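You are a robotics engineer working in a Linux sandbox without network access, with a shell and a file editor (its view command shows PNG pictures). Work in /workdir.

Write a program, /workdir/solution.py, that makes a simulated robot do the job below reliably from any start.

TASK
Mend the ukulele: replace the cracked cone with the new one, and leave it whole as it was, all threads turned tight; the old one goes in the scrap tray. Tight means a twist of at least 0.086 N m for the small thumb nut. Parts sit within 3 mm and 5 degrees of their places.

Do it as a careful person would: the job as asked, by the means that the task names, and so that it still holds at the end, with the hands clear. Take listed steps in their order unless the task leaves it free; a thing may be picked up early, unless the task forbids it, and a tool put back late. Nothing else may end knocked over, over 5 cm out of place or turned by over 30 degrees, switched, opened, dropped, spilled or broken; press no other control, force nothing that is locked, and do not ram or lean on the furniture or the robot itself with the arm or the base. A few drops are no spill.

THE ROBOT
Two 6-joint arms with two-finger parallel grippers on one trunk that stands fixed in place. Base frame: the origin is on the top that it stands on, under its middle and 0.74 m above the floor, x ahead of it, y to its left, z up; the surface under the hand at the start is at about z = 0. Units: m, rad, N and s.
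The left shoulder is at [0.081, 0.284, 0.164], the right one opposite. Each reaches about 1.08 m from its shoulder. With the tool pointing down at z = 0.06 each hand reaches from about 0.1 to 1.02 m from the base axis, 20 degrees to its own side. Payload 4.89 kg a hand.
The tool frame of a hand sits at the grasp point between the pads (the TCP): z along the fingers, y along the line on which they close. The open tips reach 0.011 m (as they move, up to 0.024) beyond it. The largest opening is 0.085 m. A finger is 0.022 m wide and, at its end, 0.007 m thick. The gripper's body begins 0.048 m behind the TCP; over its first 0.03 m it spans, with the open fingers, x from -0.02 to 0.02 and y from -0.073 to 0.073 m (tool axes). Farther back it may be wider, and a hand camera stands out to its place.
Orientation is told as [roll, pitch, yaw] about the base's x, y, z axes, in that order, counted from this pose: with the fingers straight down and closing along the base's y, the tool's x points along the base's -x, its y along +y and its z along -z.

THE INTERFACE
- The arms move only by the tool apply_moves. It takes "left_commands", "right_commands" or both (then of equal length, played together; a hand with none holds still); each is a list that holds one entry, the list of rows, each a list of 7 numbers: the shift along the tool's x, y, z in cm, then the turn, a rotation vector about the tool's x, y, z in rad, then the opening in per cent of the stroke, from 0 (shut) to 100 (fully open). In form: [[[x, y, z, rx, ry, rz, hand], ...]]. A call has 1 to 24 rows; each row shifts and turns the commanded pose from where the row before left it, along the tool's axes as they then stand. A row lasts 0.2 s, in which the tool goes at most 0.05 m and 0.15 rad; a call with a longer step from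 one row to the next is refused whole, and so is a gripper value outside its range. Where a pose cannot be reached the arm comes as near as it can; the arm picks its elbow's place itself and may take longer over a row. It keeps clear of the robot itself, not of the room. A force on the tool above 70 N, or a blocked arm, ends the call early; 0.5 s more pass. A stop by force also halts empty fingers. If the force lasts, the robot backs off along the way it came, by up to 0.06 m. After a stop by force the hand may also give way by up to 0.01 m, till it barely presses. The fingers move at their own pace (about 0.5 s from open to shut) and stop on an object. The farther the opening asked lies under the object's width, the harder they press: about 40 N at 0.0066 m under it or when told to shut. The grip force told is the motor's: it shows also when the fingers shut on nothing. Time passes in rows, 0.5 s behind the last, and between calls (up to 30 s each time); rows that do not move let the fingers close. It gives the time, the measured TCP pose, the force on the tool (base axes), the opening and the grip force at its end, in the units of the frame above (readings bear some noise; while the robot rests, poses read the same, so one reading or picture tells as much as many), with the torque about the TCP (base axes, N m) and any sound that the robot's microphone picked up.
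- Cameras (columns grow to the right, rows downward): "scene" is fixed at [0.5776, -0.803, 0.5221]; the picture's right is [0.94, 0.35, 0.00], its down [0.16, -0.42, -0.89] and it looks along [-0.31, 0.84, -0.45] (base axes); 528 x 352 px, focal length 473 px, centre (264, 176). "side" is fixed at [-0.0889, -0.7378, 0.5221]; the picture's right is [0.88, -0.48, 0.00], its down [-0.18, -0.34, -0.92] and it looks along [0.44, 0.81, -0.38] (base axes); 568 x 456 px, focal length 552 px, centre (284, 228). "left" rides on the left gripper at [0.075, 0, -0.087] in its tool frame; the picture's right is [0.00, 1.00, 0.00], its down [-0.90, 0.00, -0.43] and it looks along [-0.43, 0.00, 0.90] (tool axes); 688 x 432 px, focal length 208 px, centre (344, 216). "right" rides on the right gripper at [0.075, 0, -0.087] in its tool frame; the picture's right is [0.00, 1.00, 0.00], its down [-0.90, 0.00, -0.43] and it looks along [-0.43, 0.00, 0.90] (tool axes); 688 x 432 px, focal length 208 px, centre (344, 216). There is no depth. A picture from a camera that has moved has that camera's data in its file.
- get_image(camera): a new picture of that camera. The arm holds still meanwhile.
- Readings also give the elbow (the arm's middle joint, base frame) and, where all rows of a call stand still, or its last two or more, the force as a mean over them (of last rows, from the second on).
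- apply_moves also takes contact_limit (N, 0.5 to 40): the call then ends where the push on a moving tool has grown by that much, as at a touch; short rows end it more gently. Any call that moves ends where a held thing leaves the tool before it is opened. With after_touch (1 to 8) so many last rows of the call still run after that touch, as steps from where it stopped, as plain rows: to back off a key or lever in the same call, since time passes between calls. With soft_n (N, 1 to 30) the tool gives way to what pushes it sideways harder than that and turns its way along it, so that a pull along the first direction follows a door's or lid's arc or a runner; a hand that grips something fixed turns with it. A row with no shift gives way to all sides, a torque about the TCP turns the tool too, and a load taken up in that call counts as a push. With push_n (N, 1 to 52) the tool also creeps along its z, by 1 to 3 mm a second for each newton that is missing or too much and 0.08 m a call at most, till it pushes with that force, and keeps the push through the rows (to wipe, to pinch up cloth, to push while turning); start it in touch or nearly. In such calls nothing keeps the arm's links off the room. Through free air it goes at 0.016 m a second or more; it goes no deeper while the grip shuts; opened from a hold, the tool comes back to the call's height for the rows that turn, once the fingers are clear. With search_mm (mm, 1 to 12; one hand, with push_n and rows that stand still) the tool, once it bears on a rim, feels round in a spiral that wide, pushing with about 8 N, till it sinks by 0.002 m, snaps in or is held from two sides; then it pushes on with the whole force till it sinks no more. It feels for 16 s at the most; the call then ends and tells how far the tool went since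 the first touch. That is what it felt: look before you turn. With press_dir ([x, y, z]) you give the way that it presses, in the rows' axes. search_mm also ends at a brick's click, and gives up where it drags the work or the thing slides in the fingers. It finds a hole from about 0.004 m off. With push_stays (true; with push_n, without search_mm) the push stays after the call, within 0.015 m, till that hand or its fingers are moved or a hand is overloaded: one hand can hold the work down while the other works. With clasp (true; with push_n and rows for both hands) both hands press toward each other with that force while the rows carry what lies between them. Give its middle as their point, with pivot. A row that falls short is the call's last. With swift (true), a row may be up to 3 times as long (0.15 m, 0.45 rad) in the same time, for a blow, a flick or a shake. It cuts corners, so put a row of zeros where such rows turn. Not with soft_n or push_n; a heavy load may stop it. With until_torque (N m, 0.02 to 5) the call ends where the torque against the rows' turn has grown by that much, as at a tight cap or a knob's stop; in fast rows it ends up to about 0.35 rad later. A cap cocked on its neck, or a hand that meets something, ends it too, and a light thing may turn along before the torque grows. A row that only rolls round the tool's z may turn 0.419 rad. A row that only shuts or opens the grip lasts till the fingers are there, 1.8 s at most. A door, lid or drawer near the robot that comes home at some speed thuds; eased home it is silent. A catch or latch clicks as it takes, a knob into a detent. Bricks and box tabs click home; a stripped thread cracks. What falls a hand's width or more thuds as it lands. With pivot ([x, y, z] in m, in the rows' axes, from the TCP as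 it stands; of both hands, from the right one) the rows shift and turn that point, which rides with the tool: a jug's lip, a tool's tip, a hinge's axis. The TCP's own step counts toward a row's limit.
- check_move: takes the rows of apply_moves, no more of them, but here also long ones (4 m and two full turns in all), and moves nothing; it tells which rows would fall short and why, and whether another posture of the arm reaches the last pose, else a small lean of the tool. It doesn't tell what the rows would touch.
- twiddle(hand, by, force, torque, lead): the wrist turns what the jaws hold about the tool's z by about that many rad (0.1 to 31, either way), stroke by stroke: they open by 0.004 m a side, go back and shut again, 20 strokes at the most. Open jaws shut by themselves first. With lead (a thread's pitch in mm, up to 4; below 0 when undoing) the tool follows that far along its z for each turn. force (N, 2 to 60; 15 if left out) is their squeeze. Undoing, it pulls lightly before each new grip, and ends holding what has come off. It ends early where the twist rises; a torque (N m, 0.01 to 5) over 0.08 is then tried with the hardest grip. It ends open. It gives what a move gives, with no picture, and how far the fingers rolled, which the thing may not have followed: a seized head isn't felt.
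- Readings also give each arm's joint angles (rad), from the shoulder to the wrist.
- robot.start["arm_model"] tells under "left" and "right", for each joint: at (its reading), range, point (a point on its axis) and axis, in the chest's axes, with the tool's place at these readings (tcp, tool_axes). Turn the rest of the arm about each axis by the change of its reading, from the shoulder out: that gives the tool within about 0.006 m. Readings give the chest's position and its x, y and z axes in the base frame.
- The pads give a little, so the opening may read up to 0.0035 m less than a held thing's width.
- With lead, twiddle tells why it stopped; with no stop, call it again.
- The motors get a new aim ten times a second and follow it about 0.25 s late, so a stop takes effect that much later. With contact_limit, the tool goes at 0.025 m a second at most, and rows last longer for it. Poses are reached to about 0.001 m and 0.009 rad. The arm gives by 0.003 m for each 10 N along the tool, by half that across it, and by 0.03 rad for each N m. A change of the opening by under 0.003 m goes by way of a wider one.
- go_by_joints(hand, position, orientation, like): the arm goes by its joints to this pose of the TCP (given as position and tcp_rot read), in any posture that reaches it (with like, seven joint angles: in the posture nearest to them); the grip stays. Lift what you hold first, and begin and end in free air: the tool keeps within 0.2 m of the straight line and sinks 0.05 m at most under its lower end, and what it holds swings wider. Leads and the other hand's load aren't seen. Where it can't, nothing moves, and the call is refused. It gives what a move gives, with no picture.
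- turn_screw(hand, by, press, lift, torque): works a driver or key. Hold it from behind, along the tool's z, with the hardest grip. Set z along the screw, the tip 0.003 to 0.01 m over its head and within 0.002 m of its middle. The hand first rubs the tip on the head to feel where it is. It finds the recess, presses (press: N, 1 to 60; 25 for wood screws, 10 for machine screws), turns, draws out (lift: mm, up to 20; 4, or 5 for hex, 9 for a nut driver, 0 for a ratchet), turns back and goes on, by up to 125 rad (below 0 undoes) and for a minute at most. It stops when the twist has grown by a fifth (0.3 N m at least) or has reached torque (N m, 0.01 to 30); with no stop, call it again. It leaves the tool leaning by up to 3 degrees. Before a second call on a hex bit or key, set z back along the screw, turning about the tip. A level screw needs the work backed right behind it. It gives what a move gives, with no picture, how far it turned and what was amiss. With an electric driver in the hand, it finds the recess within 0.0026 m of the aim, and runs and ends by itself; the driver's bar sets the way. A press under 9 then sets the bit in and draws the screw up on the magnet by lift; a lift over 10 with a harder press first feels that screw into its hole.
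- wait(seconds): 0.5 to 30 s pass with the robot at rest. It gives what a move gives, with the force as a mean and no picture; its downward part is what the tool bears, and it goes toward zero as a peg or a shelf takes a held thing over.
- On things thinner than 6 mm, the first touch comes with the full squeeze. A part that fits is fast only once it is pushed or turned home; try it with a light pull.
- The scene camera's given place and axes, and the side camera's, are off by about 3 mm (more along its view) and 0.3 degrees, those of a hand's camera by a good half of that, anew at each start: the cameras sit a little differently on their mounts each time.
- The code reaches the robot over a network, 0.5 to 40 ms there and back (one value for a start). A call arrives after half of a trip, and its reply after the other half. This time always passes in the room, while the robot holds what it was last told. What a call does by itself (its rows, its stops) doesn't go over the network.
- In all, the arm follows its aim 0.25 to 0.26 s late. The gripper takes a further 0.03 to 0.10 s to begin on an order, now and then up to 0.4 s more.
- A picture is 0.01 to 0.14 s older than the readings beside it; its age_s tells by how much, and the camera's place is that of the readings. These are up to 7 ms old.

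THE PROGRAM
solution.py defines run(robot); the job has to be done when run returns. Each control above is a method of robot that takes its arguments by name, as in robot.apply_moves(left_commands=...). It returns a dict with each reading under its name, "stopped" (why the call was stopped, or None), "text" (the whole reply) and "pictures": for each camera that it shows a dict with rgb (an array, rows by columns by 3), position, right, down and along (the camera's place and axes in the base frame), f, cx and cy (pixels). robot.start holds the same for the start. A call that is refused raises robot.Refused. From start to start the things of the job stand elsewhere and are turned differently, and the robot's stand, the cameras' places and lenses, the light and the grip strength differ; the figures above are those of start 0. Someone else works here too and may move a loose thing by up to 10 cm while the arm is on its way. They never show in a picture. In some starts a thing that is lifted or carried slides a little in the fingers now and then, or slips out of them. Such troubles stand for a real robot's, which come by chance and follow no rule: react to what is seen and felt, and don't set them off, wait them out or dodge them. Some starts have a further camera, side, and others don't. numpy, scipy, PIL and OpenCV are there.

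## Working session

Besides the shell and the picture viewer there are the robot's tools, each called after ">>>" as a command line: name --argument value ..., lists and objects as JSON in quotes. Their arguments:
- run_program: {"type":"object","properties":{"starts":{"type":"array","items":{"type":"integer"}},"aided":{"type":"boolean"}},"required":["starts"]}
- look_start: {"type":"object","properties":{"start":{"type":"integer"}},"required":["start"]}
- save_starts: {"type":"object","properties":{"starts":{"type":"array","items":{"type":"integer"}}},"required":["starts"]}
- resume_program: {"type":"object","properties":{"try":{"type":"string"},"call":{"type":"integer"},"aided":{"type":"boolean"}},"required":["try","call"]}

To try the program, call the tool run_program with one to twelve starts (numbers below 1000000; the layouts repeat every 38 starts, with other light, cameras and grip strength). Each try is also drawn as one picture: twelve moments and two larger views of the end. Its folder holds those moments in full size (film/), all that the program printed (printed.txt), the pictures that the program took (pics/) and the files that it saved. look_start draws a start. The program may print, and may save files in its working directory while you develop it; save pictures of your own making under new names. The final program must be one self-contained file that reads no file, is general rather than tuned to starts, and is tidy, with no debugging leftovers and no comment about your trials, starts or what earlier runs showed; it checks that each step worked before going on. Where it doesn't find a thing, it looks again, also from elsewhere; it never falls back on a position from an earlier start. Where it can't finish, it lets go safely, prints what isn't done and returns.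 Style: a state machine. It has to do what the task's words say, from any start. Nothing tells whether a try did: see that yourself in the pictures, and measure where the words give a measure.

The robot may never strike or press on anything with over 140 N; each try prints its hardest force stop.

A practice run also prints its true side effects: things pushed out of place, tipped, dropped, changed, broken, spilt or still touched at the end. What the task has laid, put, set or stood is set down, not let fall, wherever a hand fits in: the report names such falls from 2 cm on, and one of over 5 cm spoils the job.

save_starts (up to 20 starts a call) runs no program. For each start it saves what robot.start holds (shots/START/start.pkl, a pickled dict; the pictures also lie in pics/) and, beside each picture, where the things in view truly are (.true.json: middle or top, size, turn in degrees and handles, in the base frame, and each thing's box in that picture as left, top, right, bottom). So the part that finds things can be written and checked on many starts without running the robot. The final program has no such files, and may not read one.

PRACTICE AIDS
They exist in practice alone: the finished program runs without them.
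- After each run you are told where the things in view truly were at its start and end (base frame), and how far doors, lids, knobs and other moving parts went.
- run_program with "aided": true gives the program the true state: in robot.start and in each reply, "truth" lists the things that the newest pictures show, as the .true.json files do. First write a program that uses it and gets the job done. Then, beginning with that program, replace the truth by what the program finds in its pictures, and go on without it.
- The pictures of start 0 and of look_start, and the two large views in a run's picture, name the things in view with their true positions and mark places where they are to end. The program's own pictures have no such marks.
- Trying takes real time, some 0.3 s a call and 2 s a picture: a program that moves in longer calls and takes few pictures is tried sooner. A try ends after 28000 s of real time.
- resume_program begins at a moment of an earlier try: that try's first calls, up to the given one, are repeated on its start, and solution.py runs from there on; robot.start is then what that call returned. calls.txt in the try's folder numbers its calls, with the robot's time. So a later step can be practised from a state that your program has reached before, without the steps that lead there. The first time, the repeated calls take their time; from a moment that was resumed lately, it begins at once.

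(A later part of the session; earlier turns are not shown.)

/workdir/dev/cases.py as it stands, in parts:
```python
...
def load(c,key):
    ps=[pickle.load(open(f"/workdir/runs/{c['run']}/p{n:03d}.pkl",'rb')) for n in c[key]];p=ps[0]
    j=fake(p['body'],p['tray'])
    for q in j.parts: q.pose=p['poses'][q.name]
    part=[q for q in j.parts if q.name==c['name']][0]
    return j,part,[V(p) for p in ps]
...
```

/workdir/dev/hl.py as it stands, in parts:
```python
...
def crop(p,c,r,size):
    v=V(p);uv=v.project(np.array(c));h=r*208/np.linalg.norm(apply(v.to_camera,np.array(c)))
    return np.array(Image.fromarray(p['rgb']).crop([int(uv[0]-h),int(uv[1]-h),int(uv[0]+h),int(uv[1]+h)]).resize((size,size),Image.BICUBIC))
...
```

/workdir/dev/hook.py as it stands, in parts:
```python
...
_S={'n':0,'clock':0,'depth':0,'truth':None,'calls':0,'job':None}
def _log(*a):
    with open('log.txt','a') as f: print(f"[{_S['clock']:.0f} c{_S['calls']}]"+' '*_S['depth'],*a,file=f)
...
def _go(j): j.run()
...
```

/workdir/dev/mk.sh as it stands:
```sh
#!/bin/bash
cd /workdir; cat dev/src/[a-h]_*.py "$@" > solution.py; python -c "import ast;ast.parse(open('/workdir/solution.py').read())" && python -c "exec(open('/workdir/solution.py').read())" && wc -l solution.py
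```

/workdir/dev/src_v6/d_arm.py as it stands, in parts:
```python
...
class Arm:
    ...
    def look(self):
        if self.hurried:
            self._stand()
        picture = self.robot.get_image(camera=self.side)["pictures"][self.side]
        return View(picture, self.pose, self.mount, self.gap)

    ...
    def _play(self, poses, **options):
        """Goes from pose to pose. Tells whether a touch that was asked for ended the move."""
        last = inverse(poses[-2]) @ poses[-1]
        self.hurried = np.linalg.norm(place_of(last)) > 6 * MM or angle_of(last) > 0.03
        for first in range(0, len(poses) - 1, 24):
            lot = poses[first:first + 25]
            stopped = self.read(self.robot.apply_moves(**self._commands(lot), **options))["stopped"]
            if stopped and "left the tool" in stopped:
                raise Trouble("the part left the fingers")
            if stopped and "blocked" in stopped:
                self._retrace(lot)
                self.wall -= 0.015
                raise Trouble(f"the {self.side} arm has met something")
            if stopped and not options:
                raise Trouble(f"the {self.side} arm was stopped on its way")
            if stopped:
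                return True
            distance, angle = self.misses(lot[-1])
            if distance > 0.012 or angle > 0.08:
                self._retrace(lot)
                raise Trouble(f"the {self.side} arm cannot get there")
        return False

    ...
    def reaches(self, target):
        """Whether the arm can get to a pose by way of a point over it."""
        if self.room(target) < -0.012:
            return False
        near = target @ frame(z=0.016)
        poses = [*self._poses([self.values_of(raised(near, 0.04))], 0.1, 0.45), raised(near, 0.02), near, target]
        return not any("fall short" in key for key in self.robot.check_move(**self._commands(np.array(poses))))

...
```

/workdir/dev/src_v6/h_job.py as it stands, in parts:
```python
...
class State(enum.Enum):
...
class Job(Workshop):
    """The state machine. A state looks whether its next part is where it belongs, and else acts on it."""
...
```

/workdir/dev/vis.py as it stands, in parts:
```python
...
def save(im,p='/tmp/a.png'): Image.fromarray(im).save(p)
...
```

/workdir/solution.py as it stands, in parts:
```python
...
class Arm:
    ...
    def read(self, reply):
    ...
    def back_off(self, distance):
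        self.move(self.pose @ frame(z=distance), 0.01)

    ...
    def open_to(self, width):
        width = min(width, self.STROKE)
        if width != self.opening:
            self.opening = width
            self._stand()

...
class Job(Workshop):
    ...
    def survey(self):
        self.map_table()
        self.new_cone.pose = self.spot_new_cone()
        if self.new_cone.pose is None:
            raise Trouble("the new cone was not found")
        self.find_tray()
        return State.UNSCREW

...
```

View /workdir/runs/022_start117/film.png

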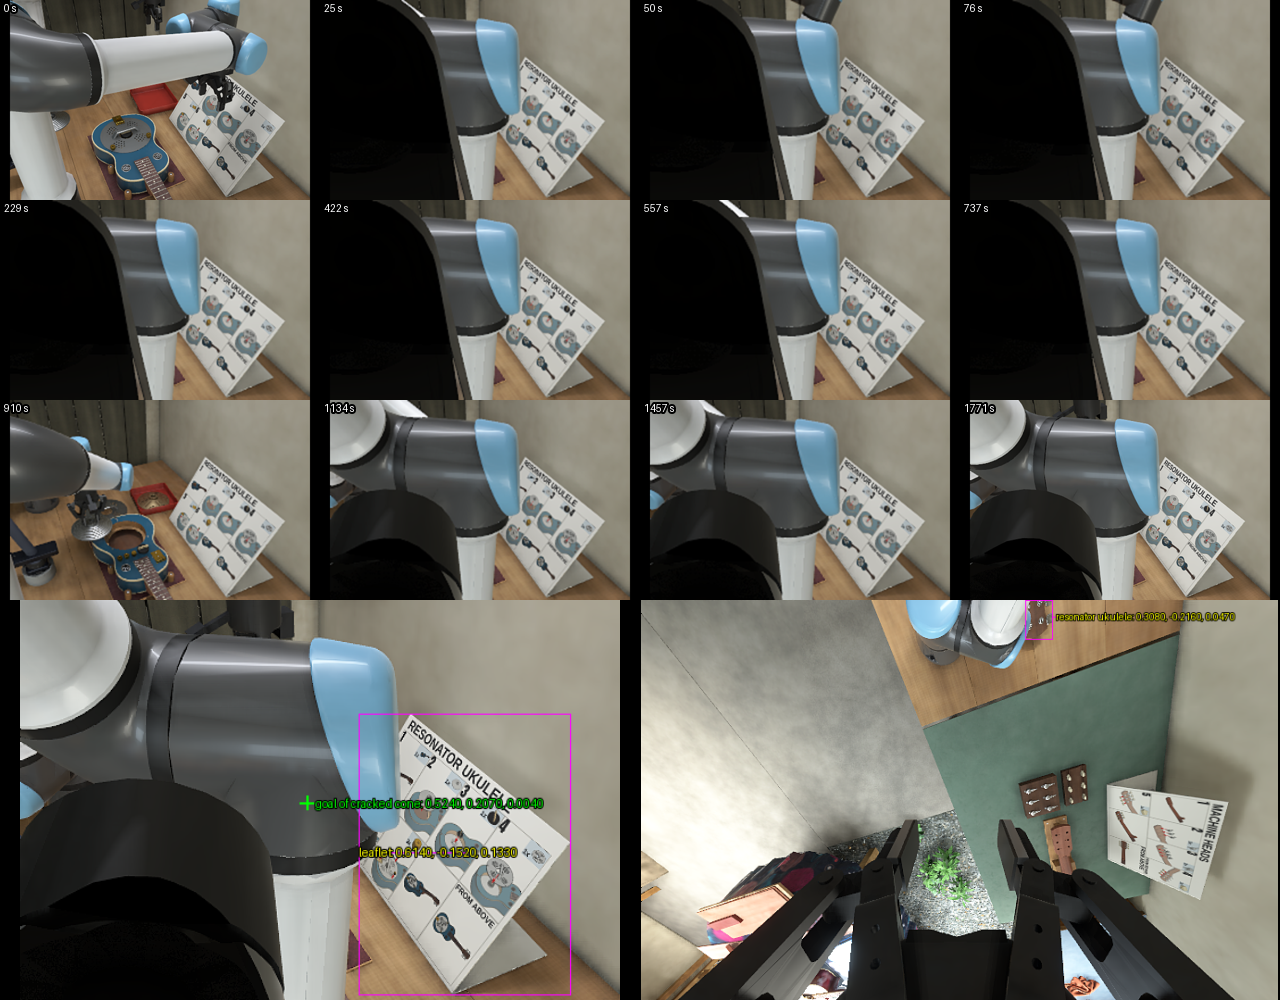

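```bash
cd /workdir; python - <<'E'
import glob
from PIL import Image, ImageDraw
ims=[]
for d in sorted(glob.glob('runs/022_start*')):
    fs=sorted(glob.glob(d+'/pics/*_left.png'))
    if not fs: continue
    im=Image.open(fs[-1]).convert('RGB').crop((134,0,554,280)); ImageDraw.Draw(im).text((4,4),d[-3:]+' '+fs[-1].split('/')[-1],fill='yellow'); ims.append(im)
M=Image.new('RGB',(420*4,280*3))
for i,im in enumerate(ims): M.paste(im,(420*(i%4),280*(i//4)))
M.save('/tmp/a.png')
E
cat runs/022_start120/calls.txt | awk '{print $4}' | uniq -c | awk '{printf "%s:%s ",$2,$1}' | sed 's/apply_moves/m/g;s/get_image/I/g;s/check_move/c/g;s/twiddle/T/g' | cut -c1-2500
```

```text
m:8 I:1 m:2 I:1 m:2 I:1 m:2 I:1 m:2 I:1 m:3 I:1 m:2 I:1 m:4 I:1 m:2 I:1 m:2 I:1 m:2 I:1 m:2 I:1 m:2 I:1 m:2 I:1 m:2 I:1 m:2 I:1 m:2 I:1 m:2 I:1 m:2 I:1 m:3 I:1 m:3 T:3 m:7 c:1 m:2 I:1 m:3 I:1 m:3 T:3 m:9 c:1 m:2 I:1 m:3 I:1 m:9 T:3 m:16 c:1 m:2 I:1 c:1 m:3 I:1 c:1 m:2 I:1 m:3 I:1 m:4 c:1 m:2 I:1 c:1 m:2 I:1 c:1 m:2 I:1 c:1 m:2 I:1 c:1 m:3 I:1 c:1 m:2 I:1 c:1 m:2 I:1 c:1 m:2 I:1 c:1 m:6 c:1 m:9 I:1 m:2 I:1 m:2 I:1 m:2 I:1 c:1 m:3 I:1 c:1 m:2 I:1 c:1 m:2 I:1 c:1 m:2 I:1 c:1 m:10 c:1 m:3 I:1 c:1 m:2 I:1 c:1 m:2 I:1 c:1 m:2 I:1 c:1 m:3 I:1 c:1 m:2 I:1 c:1 m:2 I:1 c:1 m:2 I:1 c:1 m:15 I:1 m:2 I:1 m:2 I:1 m:2 I:1 m:9 I:1 m:2 I:1 m:2 I:1 m:2 I:1 m:3 I:1 m:2 I:1 c:1 m:2 I:1 c:1 m:2 I:1 c:1 m:2 I:1 c:1 m:2 I:1 c:1 m:10 c:1 m:4 I:1 c:1 m:2 I:1 c:1 m:2 I:1 c:1 m:2 I:1 c:1 m:3 I:1 c:1 m:2 I:1 c:1 m:2 I:1 c:1 m:2 I:1 c:1 m:9 c:1 m:3 I:1 c:1 m:2 I:1 c:1 m:2 I:1 c:1 m:2 I:1 c:1 m:3 I:1 c:1 m:2 I:1 c:1 m:2 I:1 c:1 m:2 I:1 c:1 m:9 c:1 m:3 I:1 c:1 m:2 I:1 c:1 m:2 I:1 c:1 m:2 I:1 c:1 m:3 I:1 c:1 m:2 I:1 c:1 m:2 I:1 c:1 m:2 I:1 c:1 m:16 c:1 m:3 I:1 c:1 m:2 I:1 c:1 m:2 I:1 c:1 m:2 I:1 c:1 m:3 I:1 c:1 m:2 I:1 c:1 m:2 I:1 c:1 m:2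 I:1 c:1 m:3 I:1 m:5 I:1 m:28 c:1 m:4 I:1 m:5 I:1 m:2 I:1 m:2 I:1 m:2 I:1 c:1 m:3 I:1 c:1 m:2 I:1 m:4 I:1 m:16 c:1 m:2 I:1 c:1 m:3 I:1 c:1 m:2 I:1 m:6 I:1 m:10 c:1 m:2 I:1 c:1 m:3 I:1 c:1 m:2 I:1 m:4 I:1 m:5 I:1 m:10 c:1 m:2 I:1 m:8 c:1 m:4 I:1 c:1 m:2 I:1 m:5 I:1 m:4 I:1 m:22 c:1 m:2 I:1 c:1 m:3 I:1 c:1 m:2 I:1 m:2 I:1 m:2 I:1 m:8 c:1 m:2 I:1 c:1 m:3 I:1 c:1 m:2 I:1 m:3 I:1 m:6 c:1 m:2 I:1 c:1 m:2 I:1 c:1 m:2 I:1 c:1 m:2 I:1 c:1 m:3 I:1 c:1 m:2 I:1 c:1 m:2 I:1 c:1 m:2 I:1 c:1 m:10 I:1 m:4 c:1 m:2 I:1 c:1 m:3 I:1 c:1 m:2 I:1 m:5 I:1 m:4 I:1 m:15 c:1 m:2 I:1 c:1 m:3 I:1 c:1 m:2 I:1 m:10 I:1 m:2 I:1 m:17 T:5 m:2 T:2 m:4 I:1 m:3 T:1 m:2 c:1 m:4 I:1 c:1 m:2 I:1 m:5 I:1 m:4 I:1 m:8 T:5 m:1 T:2 m:3 I:1 m:9 T:1 m:2 c:1 m:3 I:1 c:1 m:3 I:1 c:1 m:2 I:1 m:9 I:1 m:2 I:1 m:5 T:1 m:1 T:4 m:2 T:2 m:5 I:1 m:4 T:1 m:2 c:1 m:4 I:1 c:1 m:4 I:1 m:3 
```

View /tmp/a.png

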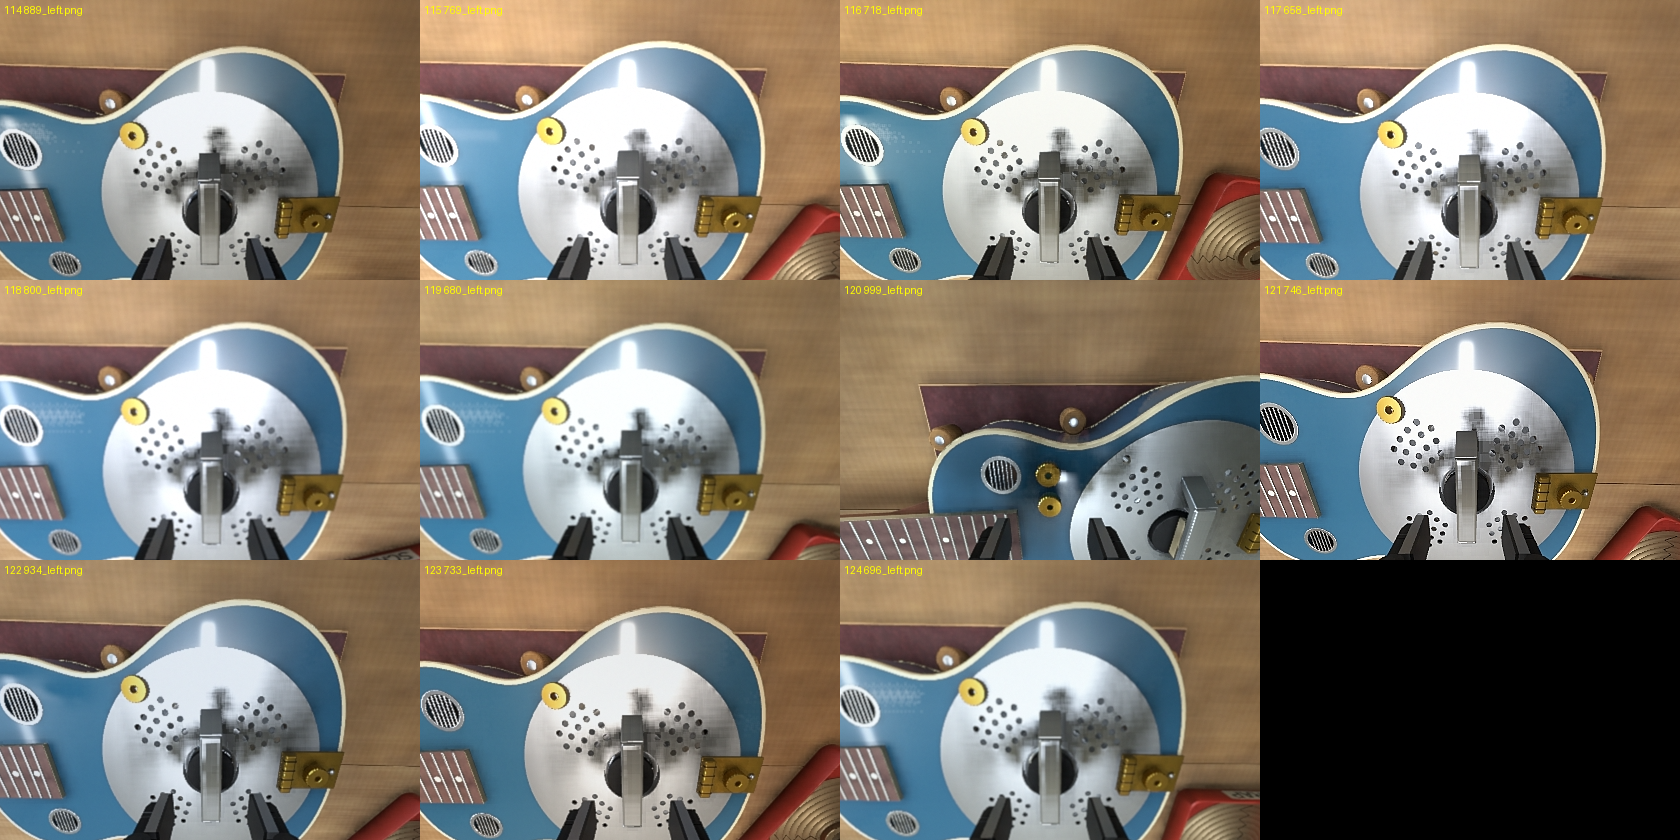

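```bash
cd /workdir; ls runs/022_start120/pics/*.png | sed 's/.*\///;s/_left.png//' | sort -n | tr '\n' ' ' | cut -c1-700; echo; cat runs/022_start120/pics/$(ls runs/022_start120/pics | grep json | sort -n | sed -n 40p); python - <<'E'
import glob,json,numpy as np
fs=sorted(glob.glob('/workdir/runs/022_start120/pics/*_left.json'),key=lambda f:int(f.split('/')[-1].split('_')[0]))
for f in fs[24:115]:
    j=json.load(open(f));print(f.split('/')[-1].split('_')[0],(np.array(j['position'])*1000).round().astype(int).tolist(),end='; ')
E
```

```text
000 000_right.png 000_scene.png 000_side.png 011 014 018 021 025 030 033 039 043 046 050 053 057 060 064 067 071 074 078 083 103 108 130 135 170 175 179 183 192 196 200 204 209 213 217 222 241 244 247 250 255 259 263 267 284 288 292 296 302 306 310 314 332 335 338 341 351_right.png 354_right.png 357_right.png 360_right.png 365_right.png 368_right.png 372_right.png 376_right.png 380_right.png 384_right.png 402_right.png 406_right.png 410_right.png 414_right.png 419_right.png 423_right.png 427_right.png 431_right.png 447_right.png 451_right.png 455_right.png 459_right.png 464_right.png 468_right.png 472_right.png 476_right.png 492_right.png 496_right.png 500_right.png 504_right.png 509_right.p

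{"position": [0.257, -0.0582, 0.2373], "right": [-0.9935, 0.1141, -0.0006], "down": [0.1027, 0.8971, 0.4298], "along": [0.0496, 0.427, -0.9029], "f": 207.7, "cx": 344.0, "cy": 216.0, "age_s": 0.019}135 [297, -70, 208]; 170 [217, -127, 218]; 175 [306, 124, 220]; 179 [305, 126, 201]; 183 [305, 126, 185]; 192 [336, -9, 290]; 196 [269, 73, 290]; 200 [186, 8, 290]; 204 [253, -75, 290]; 209 [341, 8, 237]; 213 [276, 92, 237]; 217 [192, 25, 238]; 222 [257, -58, 237]; 241 [349, 19, 459]; 244 [332, 300, 460]; 247 [488, 299, 461]; 250 [307, -159, 462]; 255 [233, 16, 208]; 259 [167, 100, 210]; 263 [83, 34, 210]; 267 [149, -50, 209]; 284 [223, 18, 290]; 288 [158, 102, 291]; 292 [72, 36, 289]; 296 [141, -47, 291]; 302 [234, 37, 210]; 306 [168, 119, 210]; 310 [85, 54, 210]; 314 [150, -31, 210]; 332 [350, 20, 460]; 335 [327, 302, 462]; 338 [490, 299, 459]; 341 [310, -160, 460]; 620 [364, -107, 217]; 626 [349, 20, 461]; 629 [328, 301, 460]; 632 [490, 302, 458]; 635 [310, -161, 460]; 640 [231, -20, 239]; 644 [231, -20, 217]; 649 [231, -20, 202]; 669 [301, 352, 166]; 675 [232, -18, 224]; 679 [229, -20, 210]; 686 [231, -19, 192]; 700 [257, -124, 232]; 705 [232, -19, 227]; 709 [229, -19, 189]; 714 [231, -19, 176]; 720 [478, 215, 176]; 734 [474, 215, 185]; 791 [232, -19, 227]; 796 [256, -122, 231]; 800 [256, -123, 215]; 803 [256, -123, 199]; 806 [232, -19, 205]; 818 [232, -19, 225]; 823 [301, 351, 166]; 827 [301, 350, 144]; 831 [301, 350, 129]; 841 [400, -1, 290]; 846 [336, 82, 290]; 850 [252, 17, 289]; 854 [318, -67, 290]; 859 [409, -3, 276]; 863 [344, 80, 275]; 867 [261, 14, 277]; 871 [327, -69, 276]; 883 [231, -19, 224]; 891 [230, -18, 240]; 896 [364, -107, 217]; 900 [366, -107, 199]; 906 [365, -107, 183]; 912 [305, 123, 206]; 931 [304, 124, 219]; 936 [218, -127, 219]; 940 [219, -126, 202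]; 951 [218, -126, 187]; 954 [297, -70, 206]; 987 [298, -71, 209]; 999 [198, -126, 223]; 1003 [197, -126, 207]; 1009 [197, -126, 192]; 1014 [227, 67, 216]; 1036 [228, 67, 220]; 1053 [300, 126, 219]; 1058 [171, -126, 219]; 1062 [170, -127, 204]; 1072 [172, -128, 187]; 1075 [164, -71, 207]; 1097 [164, -72, 210]; 
```

```bash
cd /workdir; cat > /tmp/k.py <<'E'
import sys,json,glob,numpy as np
from PIL import Image, ImageDraw
run=sys.argv[1];P=np.array(eval(sys.argv[2]))/1000;R=float(sys.argv[3])/1000;ims=[]
for n in sys.argv[4:]:
    f=glob.glob(f'/workdir/runs/{run}/pics/{int(n):03d}_*.png')[0];j=json.load(open(f[:-3]+'json'))
    d=P-j['position'];z=d@j['along'];u=j['cx']+j['f']*(d@j['right'])/z;v=j['cy']+j['f']*(d@j['down'])/z;r=R*j['f']/z
    im=Image.open(f).convert('RGB').crop([round(x) for x in (u-r,v-r,u+r,v+r)]).resize((260,260),Image.BICUBIC);ImageDraw.Draw(im).text((3,3),f.split('/')[-1],fill='yellow');ims.append(im)
M=Image.new('RGB',(260*5,260*((len(ims)+4)//5)))
for i,im in enumerate(ims): M.paste(im,(260*(i%5),260*(i//5)))
M.save('/tmp/a.png')
E
python /tmp/k.py 022_start120 "(175,35,10)" 110 209 217 255 259 263 302 310 380 419 431 464 476 509 521 554; ls runs/022_start120/pics/*_right.png | sed 's/.*\///;s/_right.png//' | sort -n | tr '\n' ' '
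```

```text
000 351 354 357 360 365 368 372 376 380 384 402 406 410 414 419 423 427 431 447 451 455 459 464 468 472 476 492 496 500 504 509 513 517 521 544 548 552 556 561 565 569 573 579 585 749 753 759 764 Traceback (most recent call last):
  File "/tmp/k.py", line 5, in <module>
    f=glob.glob(f'/workdir/runs/{run}/pics/{int(n):03d}_*.png')[0];j=json.load(open(f[:-3]+'json'))
      ~~~~~~~~~~~~~~~~~~~~~~~~~~~~~~~~~~~~~~~~~~~~~~~~~~~~~~~~~^^^
IndexError: list index out of range
```

```bash
cd /workdir; python /tmp/k.py 022_start120 "(160,35,10)" 100 200 217 255 259 263 302 310 380 419 464 509 521 561 573 579
```

```text
(no output)
```

View /tmp/a.png

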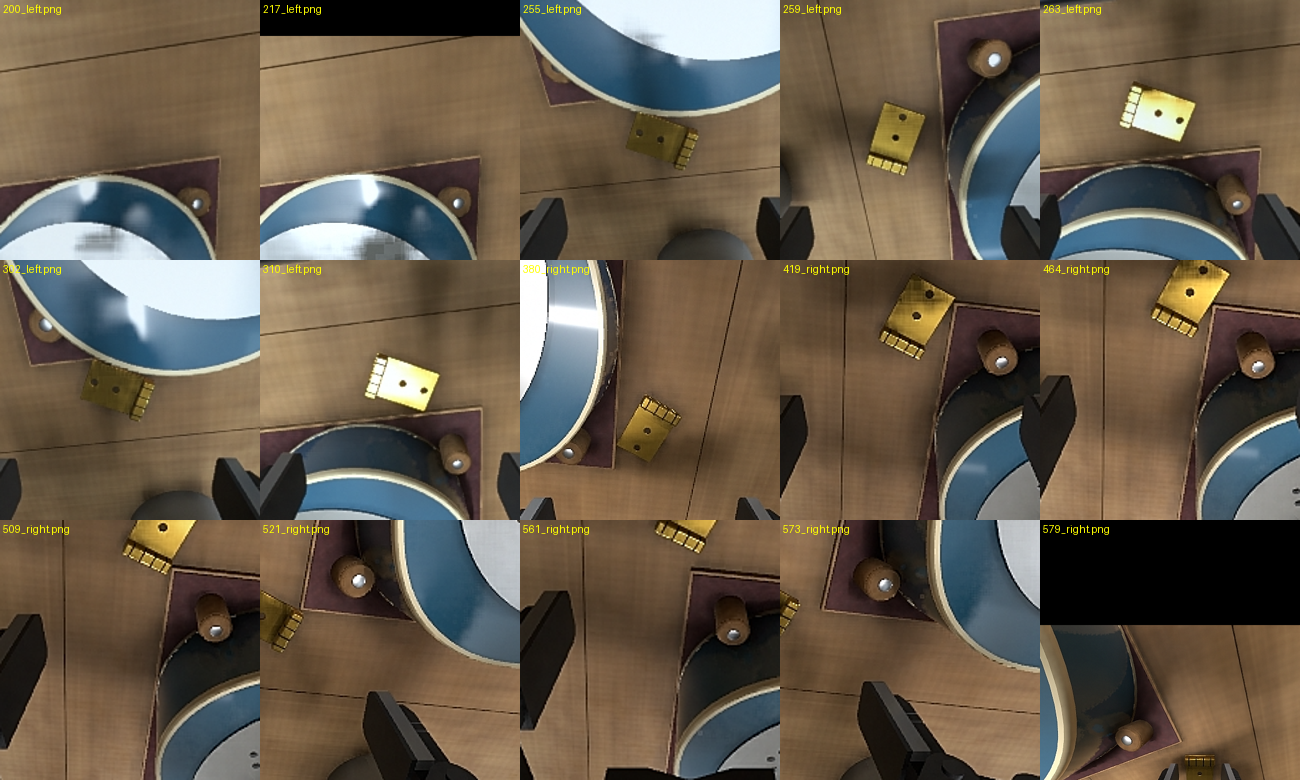

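```bash
cd /workdir; cat > /tmp/stop.py <<'E'

_strip=Job.strip
def _strip2(self):
    return State.DONE if self.tailpiece.done else _strip(self)
Job.strip=_strip2
E
dev/mk.sh dev/hook.py /tmp/stop.py; cat dev/tr.sh dev/lg.sh
```

```text
1923 solution.py
#!/bin/bash
# tr.sh run line n : condensed log from a line
tail -n +$2 runs/$1/log.txt | grep -v "   ~\|settle\|\] *pic\|see BODY\|> find\|> recover\|> search\|> carry\| way \|> let_go\|> finish\|> seat" | sed 's/  */ /g; s/ 0\.0 0\.0>/>/g; s/-> None//; s/stopped in row [0-9]* ([a-z ]*): //; s/; the commanded pose is now the measured one//' | cut -c1-${4:-150} | head -$3
#!/bin/bash
# lg.sh run from to  (robot seconds)
awk -v a=$2 -v b=$3 '{t=substr($1,2)+0; if(t>=a&&t<=b)print}' runs/$1/log.txt | grep -v "${4:-   ~\|settle\|\] *pic}" | cut -c1-${5:-175}
```

>>> run_program --starts '[120]' --aided true

```text
start 120: the program ran to its end; ended at 735 s after 192 calls; force stops 0; side effects: none; picture: runs/023_start120/film.png
truly, at the start (base frame, m): new cone middle [0.211, 0.258, 0.014], turned 99.0 degrees; biscuit bridge middle [0.307, -0.02, 0.077], turned -90.0 degrees; cover plate middle [0.307, -0.02, 0.086], turned -90.0 degrees; tailpiece middle [0.307, 0.064, 0.081], turned -90.0 degrees; small thumb nut middle [0.307, 0.064, 0.086], turned -90.0 degrees; small thumb nut middle [0.373, -0.072, 0.083], turned -90.0 degrees; small thumb nut middle [0.241, -0.072, 0.083], turned -90.0 degrees; cracked cone middle [0.307, -0.02, 0.059], turned -90.0 degrees; scrap tray top [0.549, 0.214, 0.004], turned -105.0 degrees; leaflet middle [0.605, -0.195, 0.133], turned -92.0 degrees; scrap tray middle [0.549, 0.214, 0.018], turned -105.0 degrees; resonator ukulele middle [0.307, -0.218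, 0.047], turned -90.0 degrees
truly, at the end (base frame, m): new cone middle [0.211, 0.258, 0.014], turned 99.0 degrees; biscuit bridge middle [0.306, -0.019, 0.077], turned -90.0 degrees; cover plate middle [0.306, -0.019, 0.086], turned -90.0 degrees; tailpiece middle [0.367, -0.168, 0.079], turned -91.0 degrees; small thumb nut middle [0.271, -0.128, 0.081], turned -91.0 degrees; small thumb nut middle [0.294, -0.128, 0.081], turned -88.0 degrees; small thumb nut middle [0.247, -0.128, 0.081], turned -87.0 degrees; cracked cone middle [0.306, -0.019, 0.059], turned -90.0 degrees; scrap tray top [0.549, 0.214, 0.004], turned -105.0 degrees; resonator ukulele middle [0.307, -0.217, 0.047], turned -90.0 degrees; leaflet middle [0.605, -0.195, 0.133], turned -92.0 degrees
The ukulele is mended.
```

```bash
cd /workdir; grep -n get_image runs/022_start120/calls.txt | sed -n '26,46p' | awk '{printf "%s@%s ",$1,$2}'; echo; sed -n '176,240p' runs/022_start120/calls.txt | awk '{printf "%s:%s:%s ",$1,$2,substr($4,1,1)}'; cat dev/res.py | head -30
```

```text
151:151@684.7 155:155@687.2 159:159@691.4 167:167@704.4 171:171@708.3 175:175@712.3 179:179@716.2 184:184@726.7 188:188@730.6 192:192@734.6 196:196@738.6 214:214@778.1 217:217@781.1 220:220@783.2 223:223@787.4 228:228@797.4 232:232@801.5 236:236@805.5 240:240@809.5 256:256@846.5 260:260@850.5 
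176:712.4:c 177:715.5:a 178:716.2:a 179:716.2:g 180:717.9:c 181:723.4:a 182:725.9:a 183:726.6:a 184:726.7:g 185:726.8:c 186:729.8:a 187:730.5:a 188:730.6:g 189:730.7:c 190:733.8:a 191:734.5:a 192:734.6:g 193:734.7:c 194:737.8:a 195:738.5:a 196:738.6:g 197:750.5:c 198:751.6:a 199:752.9:a 200:754.4:a 201:755.2:a 202:757.3:a 203:758.5:a 204:758.7:c 205:760.9:a 206:766.2:a 207:769.0:a 208:770.3:a 209:771.7:a 210:775.2:a 211:775.9:a 212:777.3:a 213:778.0:a 214:778.1:g 215:780.3:a 216:781.0:a 217:781.1:g 218:782.5:a 219:783.2:a 220:783.2:g 221:786.6:a 222:787.3:a 223:787.4:g 224:790.0:c 225:795.5:a 226:796.6:a 227:797.4:a 228:797.4:g 229:797.5:c 230:800.7:a 231:801.5:a 232:801.5:g 233:801.6:c 234:804.7:a 235:805.5:a 236:805.5:g 237:805.6:c 238:808.7:a 239:809.5:a 240:809.5:g """usage: res.py run snapcall [extra.py]  -> builds solution.py that resumes from this snapshot"""
import sys,pickle,base64,subprocess,glob
run,call=sys.argv[1],int(sys.argv[2])
snap=pickle.load(open(f'/workdir/runs/{run}/snap{call:04d}.pkl','rb'))
st=pickle.load(open('/workdir/shots/3/start.pkl','rb'))
snap['fill']={'arm_model':st['arm_model'],'chest position':st['chest position'],'pictures':{k:{a:b for a,b in v.items() if a!='rgb'} for k,v in st['pictures'].items()}}
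state=[l.split()[-1] for l in open(f'/workdir/runs/{run}/log.txt') if f' c{call}] =====' in l][-1]
open('/tmp/resume.py','w').write(f'''
_SNAP=_pk.loads(__import__('base64').b64decode({base64.b64encode(pickle.dumps(snap))!r}))
class _Rb:
    def __init__(s,r): s.r=r;s.start=dict(r.start);s.start.update(_SNAP['fill'])
    def __getattr__(s,k): return getattr(s.r,k)
def _restore(robot):
    j=Job(_Rb(robot));parts=[*j.nuts,j.tailpiece,j.plate,j.biscuit,j.old_cone,j.new_cone]
    for p,d in zip(parts,_SNAP['parts']): p.__dict__.update(d)
    for a,d in zip((j.left,j.right),_SNAP['arms']): a.__dict__.update(d)
    j.arm=getattr(j,_SNAP['arm']);j.load=next((p for p in parts if p.name==_SNAP['load']),None);j.body=_SNAP['body'];j.tray=_SNAP['tray']
    _S['job']=j;_S['calls']={call};return j
def _go(j): j.run(State.{state.upper()})
def run(robot):
    try: _go(_restore(robot))
    except Exception:
        _log(_tb.format_exc());print(_tb.format_exc()[-600:])
''')
subprocess.run(['/workdir/dev/mk.sh','dev/hook.py','/tmp/resume.py',*sys.argv[3:]]);print(state)
```

```bash
cd /workdir; cat > dev/res2.py <<'E'
"""res2.py start 'python lines for _go(j)' -> solution.py that re-surveys in mid-job"""
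import sys,pickle,base64,subprocess,json,glob
import numpy as np
st=pickle.load(open('/workdir/shots/3/start.pkl','rb'))
d=sys.argv[1]
fill={'arm_model':st['arm_model'],'chest position':st['chest position'],'pictures':{k:{a:b for a,b in v.items() if a!='rgb'} for k,v in st['pictures'].items()}}
for k in ('left','right'):
    for s in ('_position','_tcp_rot','_joint angles','_finger_gap'): fill[k+s]=st[k+s]
open('/tmp/resume.py','w').write(f'''
_FILL=_pk.loads(__import__('base64').b64decode({base64.b64encode(pickle.dumps(fill))!r}))
class _Rb:
    def __init__(s,r): s.r=r;s.start=dict(r.start);s.start.update(_FILL)
    def __getattr__(s,k): return getattr(s.r,k)
def run(robot):
    try:
        j=Job(_Rb(robot));_S['job']=j
        for a in (j.left,j.right):
            a.read(robot.start)
            if a.pose[2,3]>0.6: a.resting=True
        a=j.right if j.left.resting else j.left
        a.opening=a.gap;a.open_to(a.gap+0.01);a.back_off(0.03)
        j.survey()
''' + ''.join('        '+l+'\n' for l in sys.argv[2].split('\n')) + '''    except Exception:
        _log(_tb.format_exc());print(_tb.format_exc()[-600:])
''')
subprocess.run(['/workdir/dev/mk.sh','dev/hook.py','/tmp/resume.py',*sys.argv[3:]])
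E
python dev/res2.py x "for n in j.nuts: n.done,n.threaded,n.pose=True,False,j.body@n.shelf
j.tailpiece.astray=True
j.run(State.STRIP)" /tmp/stop.py
```

```text
1942 solution.py
```

>>> resume_program --try "022_start120" --call 166 --aided true

```text
start 120: the program ran to its end; ended at 2088 s after 1017 calls; force stops 1, the hardest at 70 N; side effects: none; picture: runs/024_start120/film.png
truly, at the start (base frame, m): new cone middle [0.211, 0.258, 0.014], turned 99.0 degrees; biscuit bridge middle [0.307, -0.02, 0.077], turned -90.0 degrees; cover plate middle [0.307, -0.02, 0.086], turned -90.0 degrees; tailpiece middle [0.307, 0.064, 0.081], turned -90.0 degrees; small thumb nut middle [0.307, 0.064, 0.086], turned -90.0 degrees; small thumb nut middle [0.373, -0.072, 0.083], turned -90.0 degrees; small thumb nut middle [0.241, -0.072, 0.083], turned -90.0 degrees; cracked cone middle [0.307, -0.02, 0.059], turned -90.0 degrees; scrap tray top [0.549, 0.214, 0.004], turned -105.0 degrees; leaflet middle [0.605, -0.195, 0.133], turned -92.0 degrees; scrap tray middle [0.549, 0.214, 0.018], turned -105.0 degrees; resonator ukulele middle [0.307, -0.218, 0.047], turned -90.0 degrees
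truly, at the end (base frame, m): new cone middle [0.211, 0.258, 0.014], turned 99.0 degrees; biscuit bridge middle [0.306, -0.019, 0.077], turned -90.0 degrees; cover plate middle [0.306, -0.019, 0.086], turned -89.0 degrees; tailpiece middle [0.136, 0.025, 0.006], turned -157.0 degrees; small thumb nut middle [0.272, -0.127, 0.081], turned -90.0 degrees; small thumb nut middle [0.293, -0.127, 0.081], turned -88.0 degrees; small thumb nut middle [0.247, -0.128, 0.081], turned -73.0 degrees; cracked cone middle [0.306, -0.019, 0.059], turned -90.0 degrees; scrap tray top [0.549, 0.214, 0.004], turned -105.0 degrees; resonator ukulele middle [0.307, -0.217, 0.047], turned -90.0 degrees; leaflet middle [0.605, -0.195, 0.133], turned -92.0 degrees
While trying to take off the tailpiece, the cover plate and the biscuit bridge: the part left the fingers.
While trying to take off the tailpiece, the cover plate and the biscuit bridge: the left arm was stopped on its way.
While trying to take off the tailpiece, the cover plate and the biscuit bridge: the tailpiece is not where it was seen.
While trying to take off the tailpiece, the cover plate and the biscuit bridge: the tailpiece is not where it was seen.
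While trying to take off the tailpiece, the cover plate and the biscuit bridge: the tailpiece left the fingers.
While trying to take off the tailpiece, the cover plate and the biscuit bridge: the tailpiece is not where it was seen.
While trying to take off the tailpiece, the cover plate and the biscuit bridge: the tailpiece is not where it was seen.
While trying to take off the tailpiece, the cover plate and the biscuit bridge: the tailpiece is not where it was seen.
While trying to take off the tailpiece, the cover plate and the biscuit bridge: the tailpiece is not where it was seen.
While trying to take off the tailpiece, the cover plate and the biscuit bridge: the tailpiece is not where it was seen.
While trying to take off the tailpiece, the cover plate and the biscuit bridge: the tailpiece is not where it was seen.
While trying to take off the tailpiece, the cover plate and the biscuit bridge: the tailpiece is not where it was seen.
While trying to take off the tailpiece, the cover plate and the biscuit bridge: the tailpiece is not where it was seen.
While trying to take off the tailpiece, the cover plate and the biscuit bridge: the tailpiece is not where it was seen.
While trying to take off the tailpiece, the cover plate and the biscuit bridge: the tailpiece is not where it was seen.
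Not done: take off the tailpiece, the cover plate and the biscuit bridge; put the cracked cone in the scrap tray; fit the new cone, the biscuit bridge, the cover plate and the tailpiece; fit and tighten the thumb nuts; check the ukulele.
```

```bash
cd /workdir; n=$(grep -n "===== strip" runs/024_start120/log.txt | head -1 | cut -d: -f1); dev/tr.sh 024_start120 $n 95 170
```

```text
[777 c66] ===== strip 1
[819 c92] resolve tailpiece (. . . .) [269.0, 17.0, 82.0] -> (<266.0 16.9 75.0|8> 0.9434) TRUE(266 17 f75 y8 t0)
[819 c92] find tailpiece  <266.0 16.9 75.0|8>TRUE(266 17 f75 y8 t0)
[819 c92] > pick tailpiece <365.7 -167.3 73.0|0>
[819 c92] choose_grip tailpiece <365.7 -167.3 73.0|0> -> (<268.3 1.0 104.7|98 2.6 -0.0> 0.0340 True) 
[836 c96] feel_to <268.3 1.0 104.7|98 2.6 -0.0> 4.0000 0.0020 -> False <268.1 1.1 104.7|98 2.6 -0.1> F[0.6, -0.1, 1.2] gap46.2
[837 c97] shut  <268.0 1.2 104.7|98 2.6 -0.1> F[-0.5, 0.6, 0.6] gap34.0
[837 c97] take tailpiece <17.4 0.0 -28.9|-90 0.0 2.6> 0.0340  <17.4 0.0 -28.9|-90 0.0 2.6>
[837 c97] > stand_up
[837 c97] > set_down <140.0 25.0 0.0|38> <127.3 15.1 29.7|38 2.6 -0.0>
[852 c101] feel_to <127.3 15.1 37.7|38 2.6 -0.0> 3.0000 0.0030 -> False <127.0 15.7 38.2|38 2.6 0.3> F[-0.6, 0.2, 0.1] gap34.0
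[861 c110] feel_to <127.3 15.1 21.7|38 2.6 -0.0> -> True <127.2 15.3 29.8|38 2.6 -0.0> F[0.1, -0.1, -0.2] gap34.0
[861 c110] lower <127.3 15.1 29.7|38 2.6 -0.0> 0.0080 -> 0.0001 <17.4 0.0 -28.9|-90 0.0 2.6>
[863 c112] ===== strip 2
[866 c116] see TAILPIECE <138.7 24.9 0.0|-53> s0.87 TRUE(139 25 f0 y-52 t0)
[866 c116] find tailpiece  <138.7 24.9 0.0|-53>TRUE(139 25 f0 y-52 t0)
[866 c116] > pick tailpiece <365.7 -167.3 73.0|0>
[866 c116] choose_grip tailpiece <365.7 -167.3 73.0|0> -> (<126.8 15.8 23.3|37> 0.0340 False) 
[868 c119] see TAILPIECE <139.0 24.7 0.0|-52> s0.86 TRUE(139 25 f0 y-52 t0)
[870 c120] feel_to <127.1 15.5 23.3|38> 4.0000 0.0020 -> False <127.3 15.4 23.0|37 0.2 -0.1> F[0.6, 1.3, -0.3] gap45.8
[872 c121] shut  <126.8 15.9 23.3|37 0.1 0.0> F[-0.8, 0.7, -0.1] gap34.2
[872 c122] see TAILPIECE <138.9 25.6 0.0|-52> s0.85 TRUE(139 25 f0 y-53 t0)
[872 c122] take tailpiece <15.5 0.4 -23.3|-90 -0.0 0.1> 0.0340  <15.5 0.4 -23.3|-90 -0.0 0.1>
[872 c122] > set_down <365.7 -167.3 73.0|0>
[875 c123] STOP the held thing left the tool
[875 c123] !! TROUBLE carry the part left the fingers
[876 c124] ===== strip 3
[920 c151] resolve tailpiece (. . . .) [139.0, 23.0, 12.0] -> (<137.5 23.2 0.1|-52 7.5 0.1> 0.6346) TRUE(138 23 f0 y-52 t0)
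[920 c151] find tailpiece  <137.5 23.2 0.1|-52 7.5 0.1>TRUE(138 23 f0 y-52 t0)
[920 c151] > pick tailpiece <365.7 -167.3 73.0|0>
[920 c151] choose_grip tailpiece <365.7 -167.3 73.0|0> -> (<125.3 8.8 29.9|-142 0.0 -7.5> 0.0340 True) 
[943 c157] feel_to <125.3 8.8 29.9|-142 0.0 -7.5> 4.0000 0.0020 -> False <125.5 7.5 29.0|-142 0.0 -7.3> F[0.5, -0.2, -0.3] gap46.1
[946 c160] STOP the force on the tool passed its limit at 70 N (the readings are from after the stop)
[946 c160] !! TROUBLE shut the left arm was stopped on its way
[948 c162] ===== strip 4
[987 c189] resolve tailpiece (. . . .) [134.0, 32.0, 10.0] -> (<132.7 32.3 0.0|-65> 0.6291) TRUE(133 32 f0 y-65 t0)
[1013 c202] resolve tailpiece (. . . .) [264.0, -139.0, 92.0] -> (<266.9 -139.1 104.9|8 13.5 -48.3> 0.2478) TRUE(133 32 f0 y-65 t0)
[1041 c215] resolve tailpiece (. . . .) [159.0, 17.0, 67.0] -> (<132.8 32.2 0.0|-65> 0.7449) TRUE(133 32 f0 y-65 t0)
[1041 c215] find tailpiece  <132.8 32.2 0.0|-65>TRUE(133 32 f0 y-65 t0)
[1041 c215] > pick tailpiece <365.7 -167.3 73.0|0>
[1041 c215] choose_grip tailpiece <365.7 -167.3 73.0|0> -> (<119.2 25.9 23.3|25> 0.0340 False) 
[1052 c219] see TAILPIECE <132.8 32.2 0.0|-65> s0.00 TRUE(133 32 f0 y-65 t0)
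[1052 c219] !! TROUBLE pick the tailpiece is not where it was seen
[1055 c221] ===== strip 5
[1057 c224] see TAILPIECE <132.0 32.5 0.0|-65> s0.50 TRUE(133 32 f0 y-65 t0)
[1101 c252] resolve tailpiece (. . . .) [133.0, 31.0, 4.0] -> (<132.8 32.5 -0.1|-66 6.6 -0.3> 0.5990) TRUE(133 32 f0 y-65 t0)
[1128 c265] resolve tailpiece (. . . .) [264.0, -119.0, 102.0] -> (<277.8 -130.2 107.9|-178 13.8 95.5> 0.2556) TRUE(133 32 f0 y-65 t0)
[1155 c278] resolve tailpiece (. . . .) [161.0, 22.0, 73.0] -> (<132.9 32.2 0.0|-65> 0.7148) TRUE(133 32 f0 y-65 t0)
[1155 c278] find tailpiece  <132.9 32.2 0.0|-65>TRUE(133 32 f0 y-65 t0)
[1155 c278] > pick tailpiece <365.7 -167.3 73.0|0>
[1155 c278] choose_grip tailpiece <365.7 -167.3 73.0|0> -> (<119.2 25.9 23.3|25> 0.0340 False) 
[1167 c282] see TAILPIECE <132.9 32.2 0.0|-65> s0.00 TRUE(133 32 f0 y-65 t0)
[1167 c282] !! TROUBLE pick the tailpiece is not where it was seen
[1170 c284] ===== strip 6
[1172 c287] see TAILPIECE <132.3 32.4 0.0|-65> s0.48 TRUE(133 32 f0 y-65 t0)
[1216 c315] resolve tailpiece (. . . .) [132.0, 32.0, 6.0] -> (<132.6 32.2 0.0|-65> 0.6745) TRUE(133 32 f0 y-65 t0)
[1216 c315] find tailpiece  <132.6 32.2 0.0|-65>TRUE(133 32 f0 y-65 t0)
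[1216 c315] > pick tailpiece <365.7 -167.3 73.0|0>
[1216 c315] choose_grip tailpiece <365.7 -167.3 73.0|0> -> (<108.8 21.2 27.4|25 0.4 0.0> 0.0340 True) 
[1233 c320] feel_to <108.8 21.2 27.4|25 0.4 0.0> 4.0000 0.0020 -> False <108.2 21.4 27.8|25 0.3 0.1> F[0.4, 0.2, -0.7] gap46.6
[1236 c324] shut  <108.8 21.3 27.2|25 0.3 0.1> F[0.4, 0.3, 0.9] gap33.9
[1236 c324] take tailpiece <26.4 -0.0 -27.3|-90 0.0 0.4> 0.0340  <26.4 -0.0 -27.3|-90 0.0 0.4>
[1236 c324] > stand_up
[1236 c324] > set_down <135.0 25.0 0.0|25> <111.3 13.9 27.4|25 0.4 -0.0>
[1244 c327] feel_to <111.3 13.9 35.4|25 0.4 -0.0> 3.0000 0.0030 -> False <111.7 13.3 36.4|25 0.3 0.0> F[0.2, 0.0, 1.0] gap17.7
[1245 c329] feel_to <111.3 13.9 19.4|25 0.4 -0.0> -> True <110.9 13.7 35.9|25 0.3 0.0> F[0.2, -0.3, 0.2] gap0.0
[1245 c329] !! TROUBLE lower the tailpiece left the fingers
[1247 c330] ===== strip 7
[1291 c358] resolve tailpiece (. . . .) [134.0, 25.0, 7.0] -> (<134.9 24.7 0.0|-65> 0.6106) TRUE(135 25 f0 y-65 t0)
[1319 c371] resolve tailpiece (. . . .) [254.0, -132.0, 110.0] -> (<268.9 -121.3 99.9|87 -61.7 14.6> 0.2751) TRUE(135 25 f0 y-65 t0)
[1347 c384] resolve tailpiece (. . . .) [163.0, 16.0, 75.0] -> (<135.1 24.8 0.0|-65> 0.7309) TRUE(135 25 f0 y-65 t0)
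[1347 c384] find tailpiece  <135.1 24.8 0.0|-65>TRUE(135 25 f0 y-65 t0)
[1347 c384] > pick tailpiece <365.7 -167.3 73.0|0>
[1347 c384] choose_grip tailpiece <365.7 -167.3 73.0|0> -> (<121.5 18.5 23.3|25> 0.0340 False) 
[1359 c388] see TAILPIECE <135.1 24.8 0.0|-65> s0.00 TRUE(135 25 f0 y-65 t0)
[1359 c388] !! TROUBLE pick the tailpiece is not where it was seen
[1361 c390] ===== strip 8
[1364 c393] see TAILPIECE <134.2 25.1 0.0|-67> s0.69 TRUE(135 25 f0 y-65 t0)
[1364 c393] find tailpiece  <134.2 25.1 0.0|-67>TRUE(135 25 f0 y-65 t0)
[1364 c393] > pick tailpiece <365.7 -167.3 73.0|0>
[1364 c393] choose_grip tailpiece <365.7 -167.3 73.0|0> -> (<120.5 19.1 23.3|23> 0.0340 False) 
[1366 c396] see TAILPIECE <134.2 25.1 0.0|-67> s0.00 TRUE(135 25 f0 y-65 t0)
[1366 c396] !! TROUBLE pick the tailpiece is not where it was seen
[1368 c398] ===== strip 9
[1371 c401] see TAILPIECE <134.3 25.3 0.0|-66> s0.54 TRUE(135 25 f0 y-65 t0)
[1415 c429] resolve tailpiece (. . . .) [136.0, 24.0, 11.0] -> (<135.0 25.1 0.4|-66 6.4 -0.7> 0.6417) TRUE(135 25 f0 y-65 t0)
[1415 c429] find tailpiece  <135.0 25.1 0.4|-66 6.4 -0.7>TRUE(135 25 f0 y-65 t0)
[1415 c429] > pick tailpiece <365.7 -167.3 73.0|0>
[1415 c429] choose_grip tailpiece <365.7 -167.3 73.0|0> -> (<112.2 11.3 30.2|24 1.3 6.4> 0.0340 True) 
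[1435 c434] feel_to <112.2 11.3 30.2|24 1.3 6.4> 4.0000 0.0020 -> False <112.3 10.8 29.9|24 1.3 6.6> F[0.5, 0.4, 0.0] gap46.4
[1437 c436] shut  <112.3 11.3 30.6|24 1.0 6.2> F[-1.0, -0.1, 0.2] gap34.3
[1437 c436] take tailpiece <27.1 0.0 -29.3|-90 0.0 0.6> 0.0340  <27.1 0.0 -29.3|-90 0.0 0.6>
[1437 c436] > stand_up
[1437 c436] > set_down <135.0 25.0 0.0|24> <110.6 14.1 29.6|24 0.6 0.0>
[1444 c439] feel_to <110.6 14.1 37.6|24 0.6 0.0> 3.0000 0.0030 -> False <111.0 15.1 36.9|24 0.9 0.1> F[0.3, 0.6, -0.1] gap34.3
```

```bash
cd /workdir; grep -B1 "see TAILPIECE" runs/024_start120/log.txt | grep -A1 " pic " | sed 's/  */ /g' | cut -c1-90 | grep -v "^--" | paste - - | head -8; grep -B9 "resolve tailpiece" runs/024_start120/log.txt | grep " pic " | sed 's/  */ /g' | head -12; cat /tmp/q.py; cat dev/hl.py
```

```text
[866 c116] pic 28 <127.6 16.0 58.2|38 0.2 -0.2>	[866 c116] see TAILPIECE <138.7 24.9 0.0|-53 0.0 0.0> s0.87 TRUE(139 25 f0 y-52 t0)
[868 c119] pic 29 <126.8 15.9 39.0|37 -0.3 0.1>	[868 c119] see TAILPIECE <139.0 24.7 0.0|-52 0.0 0.0> s0.86 TRUE(139 25 f0 y-52 t0)
[872 c122] pic 30 <126.8 15.9 23.3|37 0.1 0.0>	[872 c122] see TAILPIECE <138.9 25.6 0.0|-52 0.0 0.0> s0.85 TRUE(139 25 f0 y-53 t0)
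[1052 c219] pic 55 <118.6 26.4 40.1|25 0.0 0.2>	[1052 c219] see TAILPIECE <132.8 32.2 0.0|-65 0.0 0.0> s0.00 TRUE(133 32 f0 y-65 t0)
[1057 c224] pic 56 <118.9 26.4 57.2|25 0.0 0.2>	[1057 c224] see TAILPIECE <132.0 32.5 0.0|-65 0.0 0.0> s0.50 TRUE(133 32 f0 y-65 t0)
[1167 c282] pic 73 <120.5 25.8 38.4|25 0.2 0.0>	[1167 c282] see TAILPIECE <132.9 32.2 0.0|-65 0.0 0.0> s0.00 TRUE(133 32 f0 y-65 t0)
[1172 c287] pic 74 <119.6 25.3 56.9|25 0.2 0.0>	[1172 c287] see TAILPIECE <132.3 32.4 0.0|-65 0.0 0.0> s0.48 TRUE(133 32 f0 y-65 t0)
[1359 c388] pic 99 <120.8 17.6 38.8|25 0.1 0.0>	[1359 c388] see TAILPIECE <135.1 24.8 0.0|-65 0.0 0.0> s0.00 TRUE(135 25 f0 y-65 t0)
[784 c70] pic 20 <305.8 65.2 203.7|174 0.1 -0.4>
[788 c73] pic 21 <304.7 64.8 203.3|-96 0.2 0.2>
[792 c76] pic 22 <305.5 65.6 203.5|-7 -0.1 -0.3>
[796 c79] pic 23 <305.3 65.7 202.5|84 -0.1 -0.2>
[807 c83] pic 24 <269.4 17.4 146.6|173 0.0 0.1>
[811 c86] pic 25 <268.3 16.4 147.1|-96 0.0 0.1>
[815 c89] pic 26 <267.8 16.4 147.3|-6 0.2 -0.0>
[819 c92] pic 27 <268.7 18.0 147.4|83 0.2 0.0>
[885 c129] pic 31 <138.8 23.8 203.1|173 0.0 0.2>
[889 c132] pic 32 <139.9 24.1 202.9|-96 0.2 -0.1>
[893 c135] pic 33 <139.9 24.1 203.9|-6 -0.3 -0.5>
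[897 c138] pic 34 <139.4 24.1 202.7|83 0.1 0.3>
exec(open('/workdir/dev/hl.py').read())
ims=[]
for run,c,r,ns in eval(sys.argv[1]):
    for n in ns:
        p=pickle.load(open(f'/workdir/runs/{run}/p{n:03d}.pkl','rb'));ims.append(crop(p,np.array(c)*MM,r*MM,320))
sheet(ims,cols=4)
import time
exec(open('/workdir/dev/vt.py').read())
def drops(name,pat='013_start*'):
    for d in sorted(glob.glob('/workdir/runs/'+pat)):
        for r in pickle.load(open(d+'/drops.pkl','rb')):
            if r['name'].endswith(name): r['run']=d.split('/')[-1];yield r
def crop(p,c,r,size):
    v=V(p);uv=v.project(np.array(c));h=r*208/np.linalg.norm(apply(v.to_camera,np.array(c)))
    return np.array(Image.fromarray(p['rgb']).crop([int(uv[0]-h),int(uv[1]-h),int(uv[0]+h),int(uv[1]+h)]).resize((size,size),Image.BICUBIC))
class FakeRobot:
    start=pickle.load(open('/workdir/shots/3/start.pkl','rb'))
def fake(body,tray=frame(0.55,0.25)):
    j=Job(FakeRobot());j.note_body(body);j.tray=tray;j.arm=j.left;return j
```

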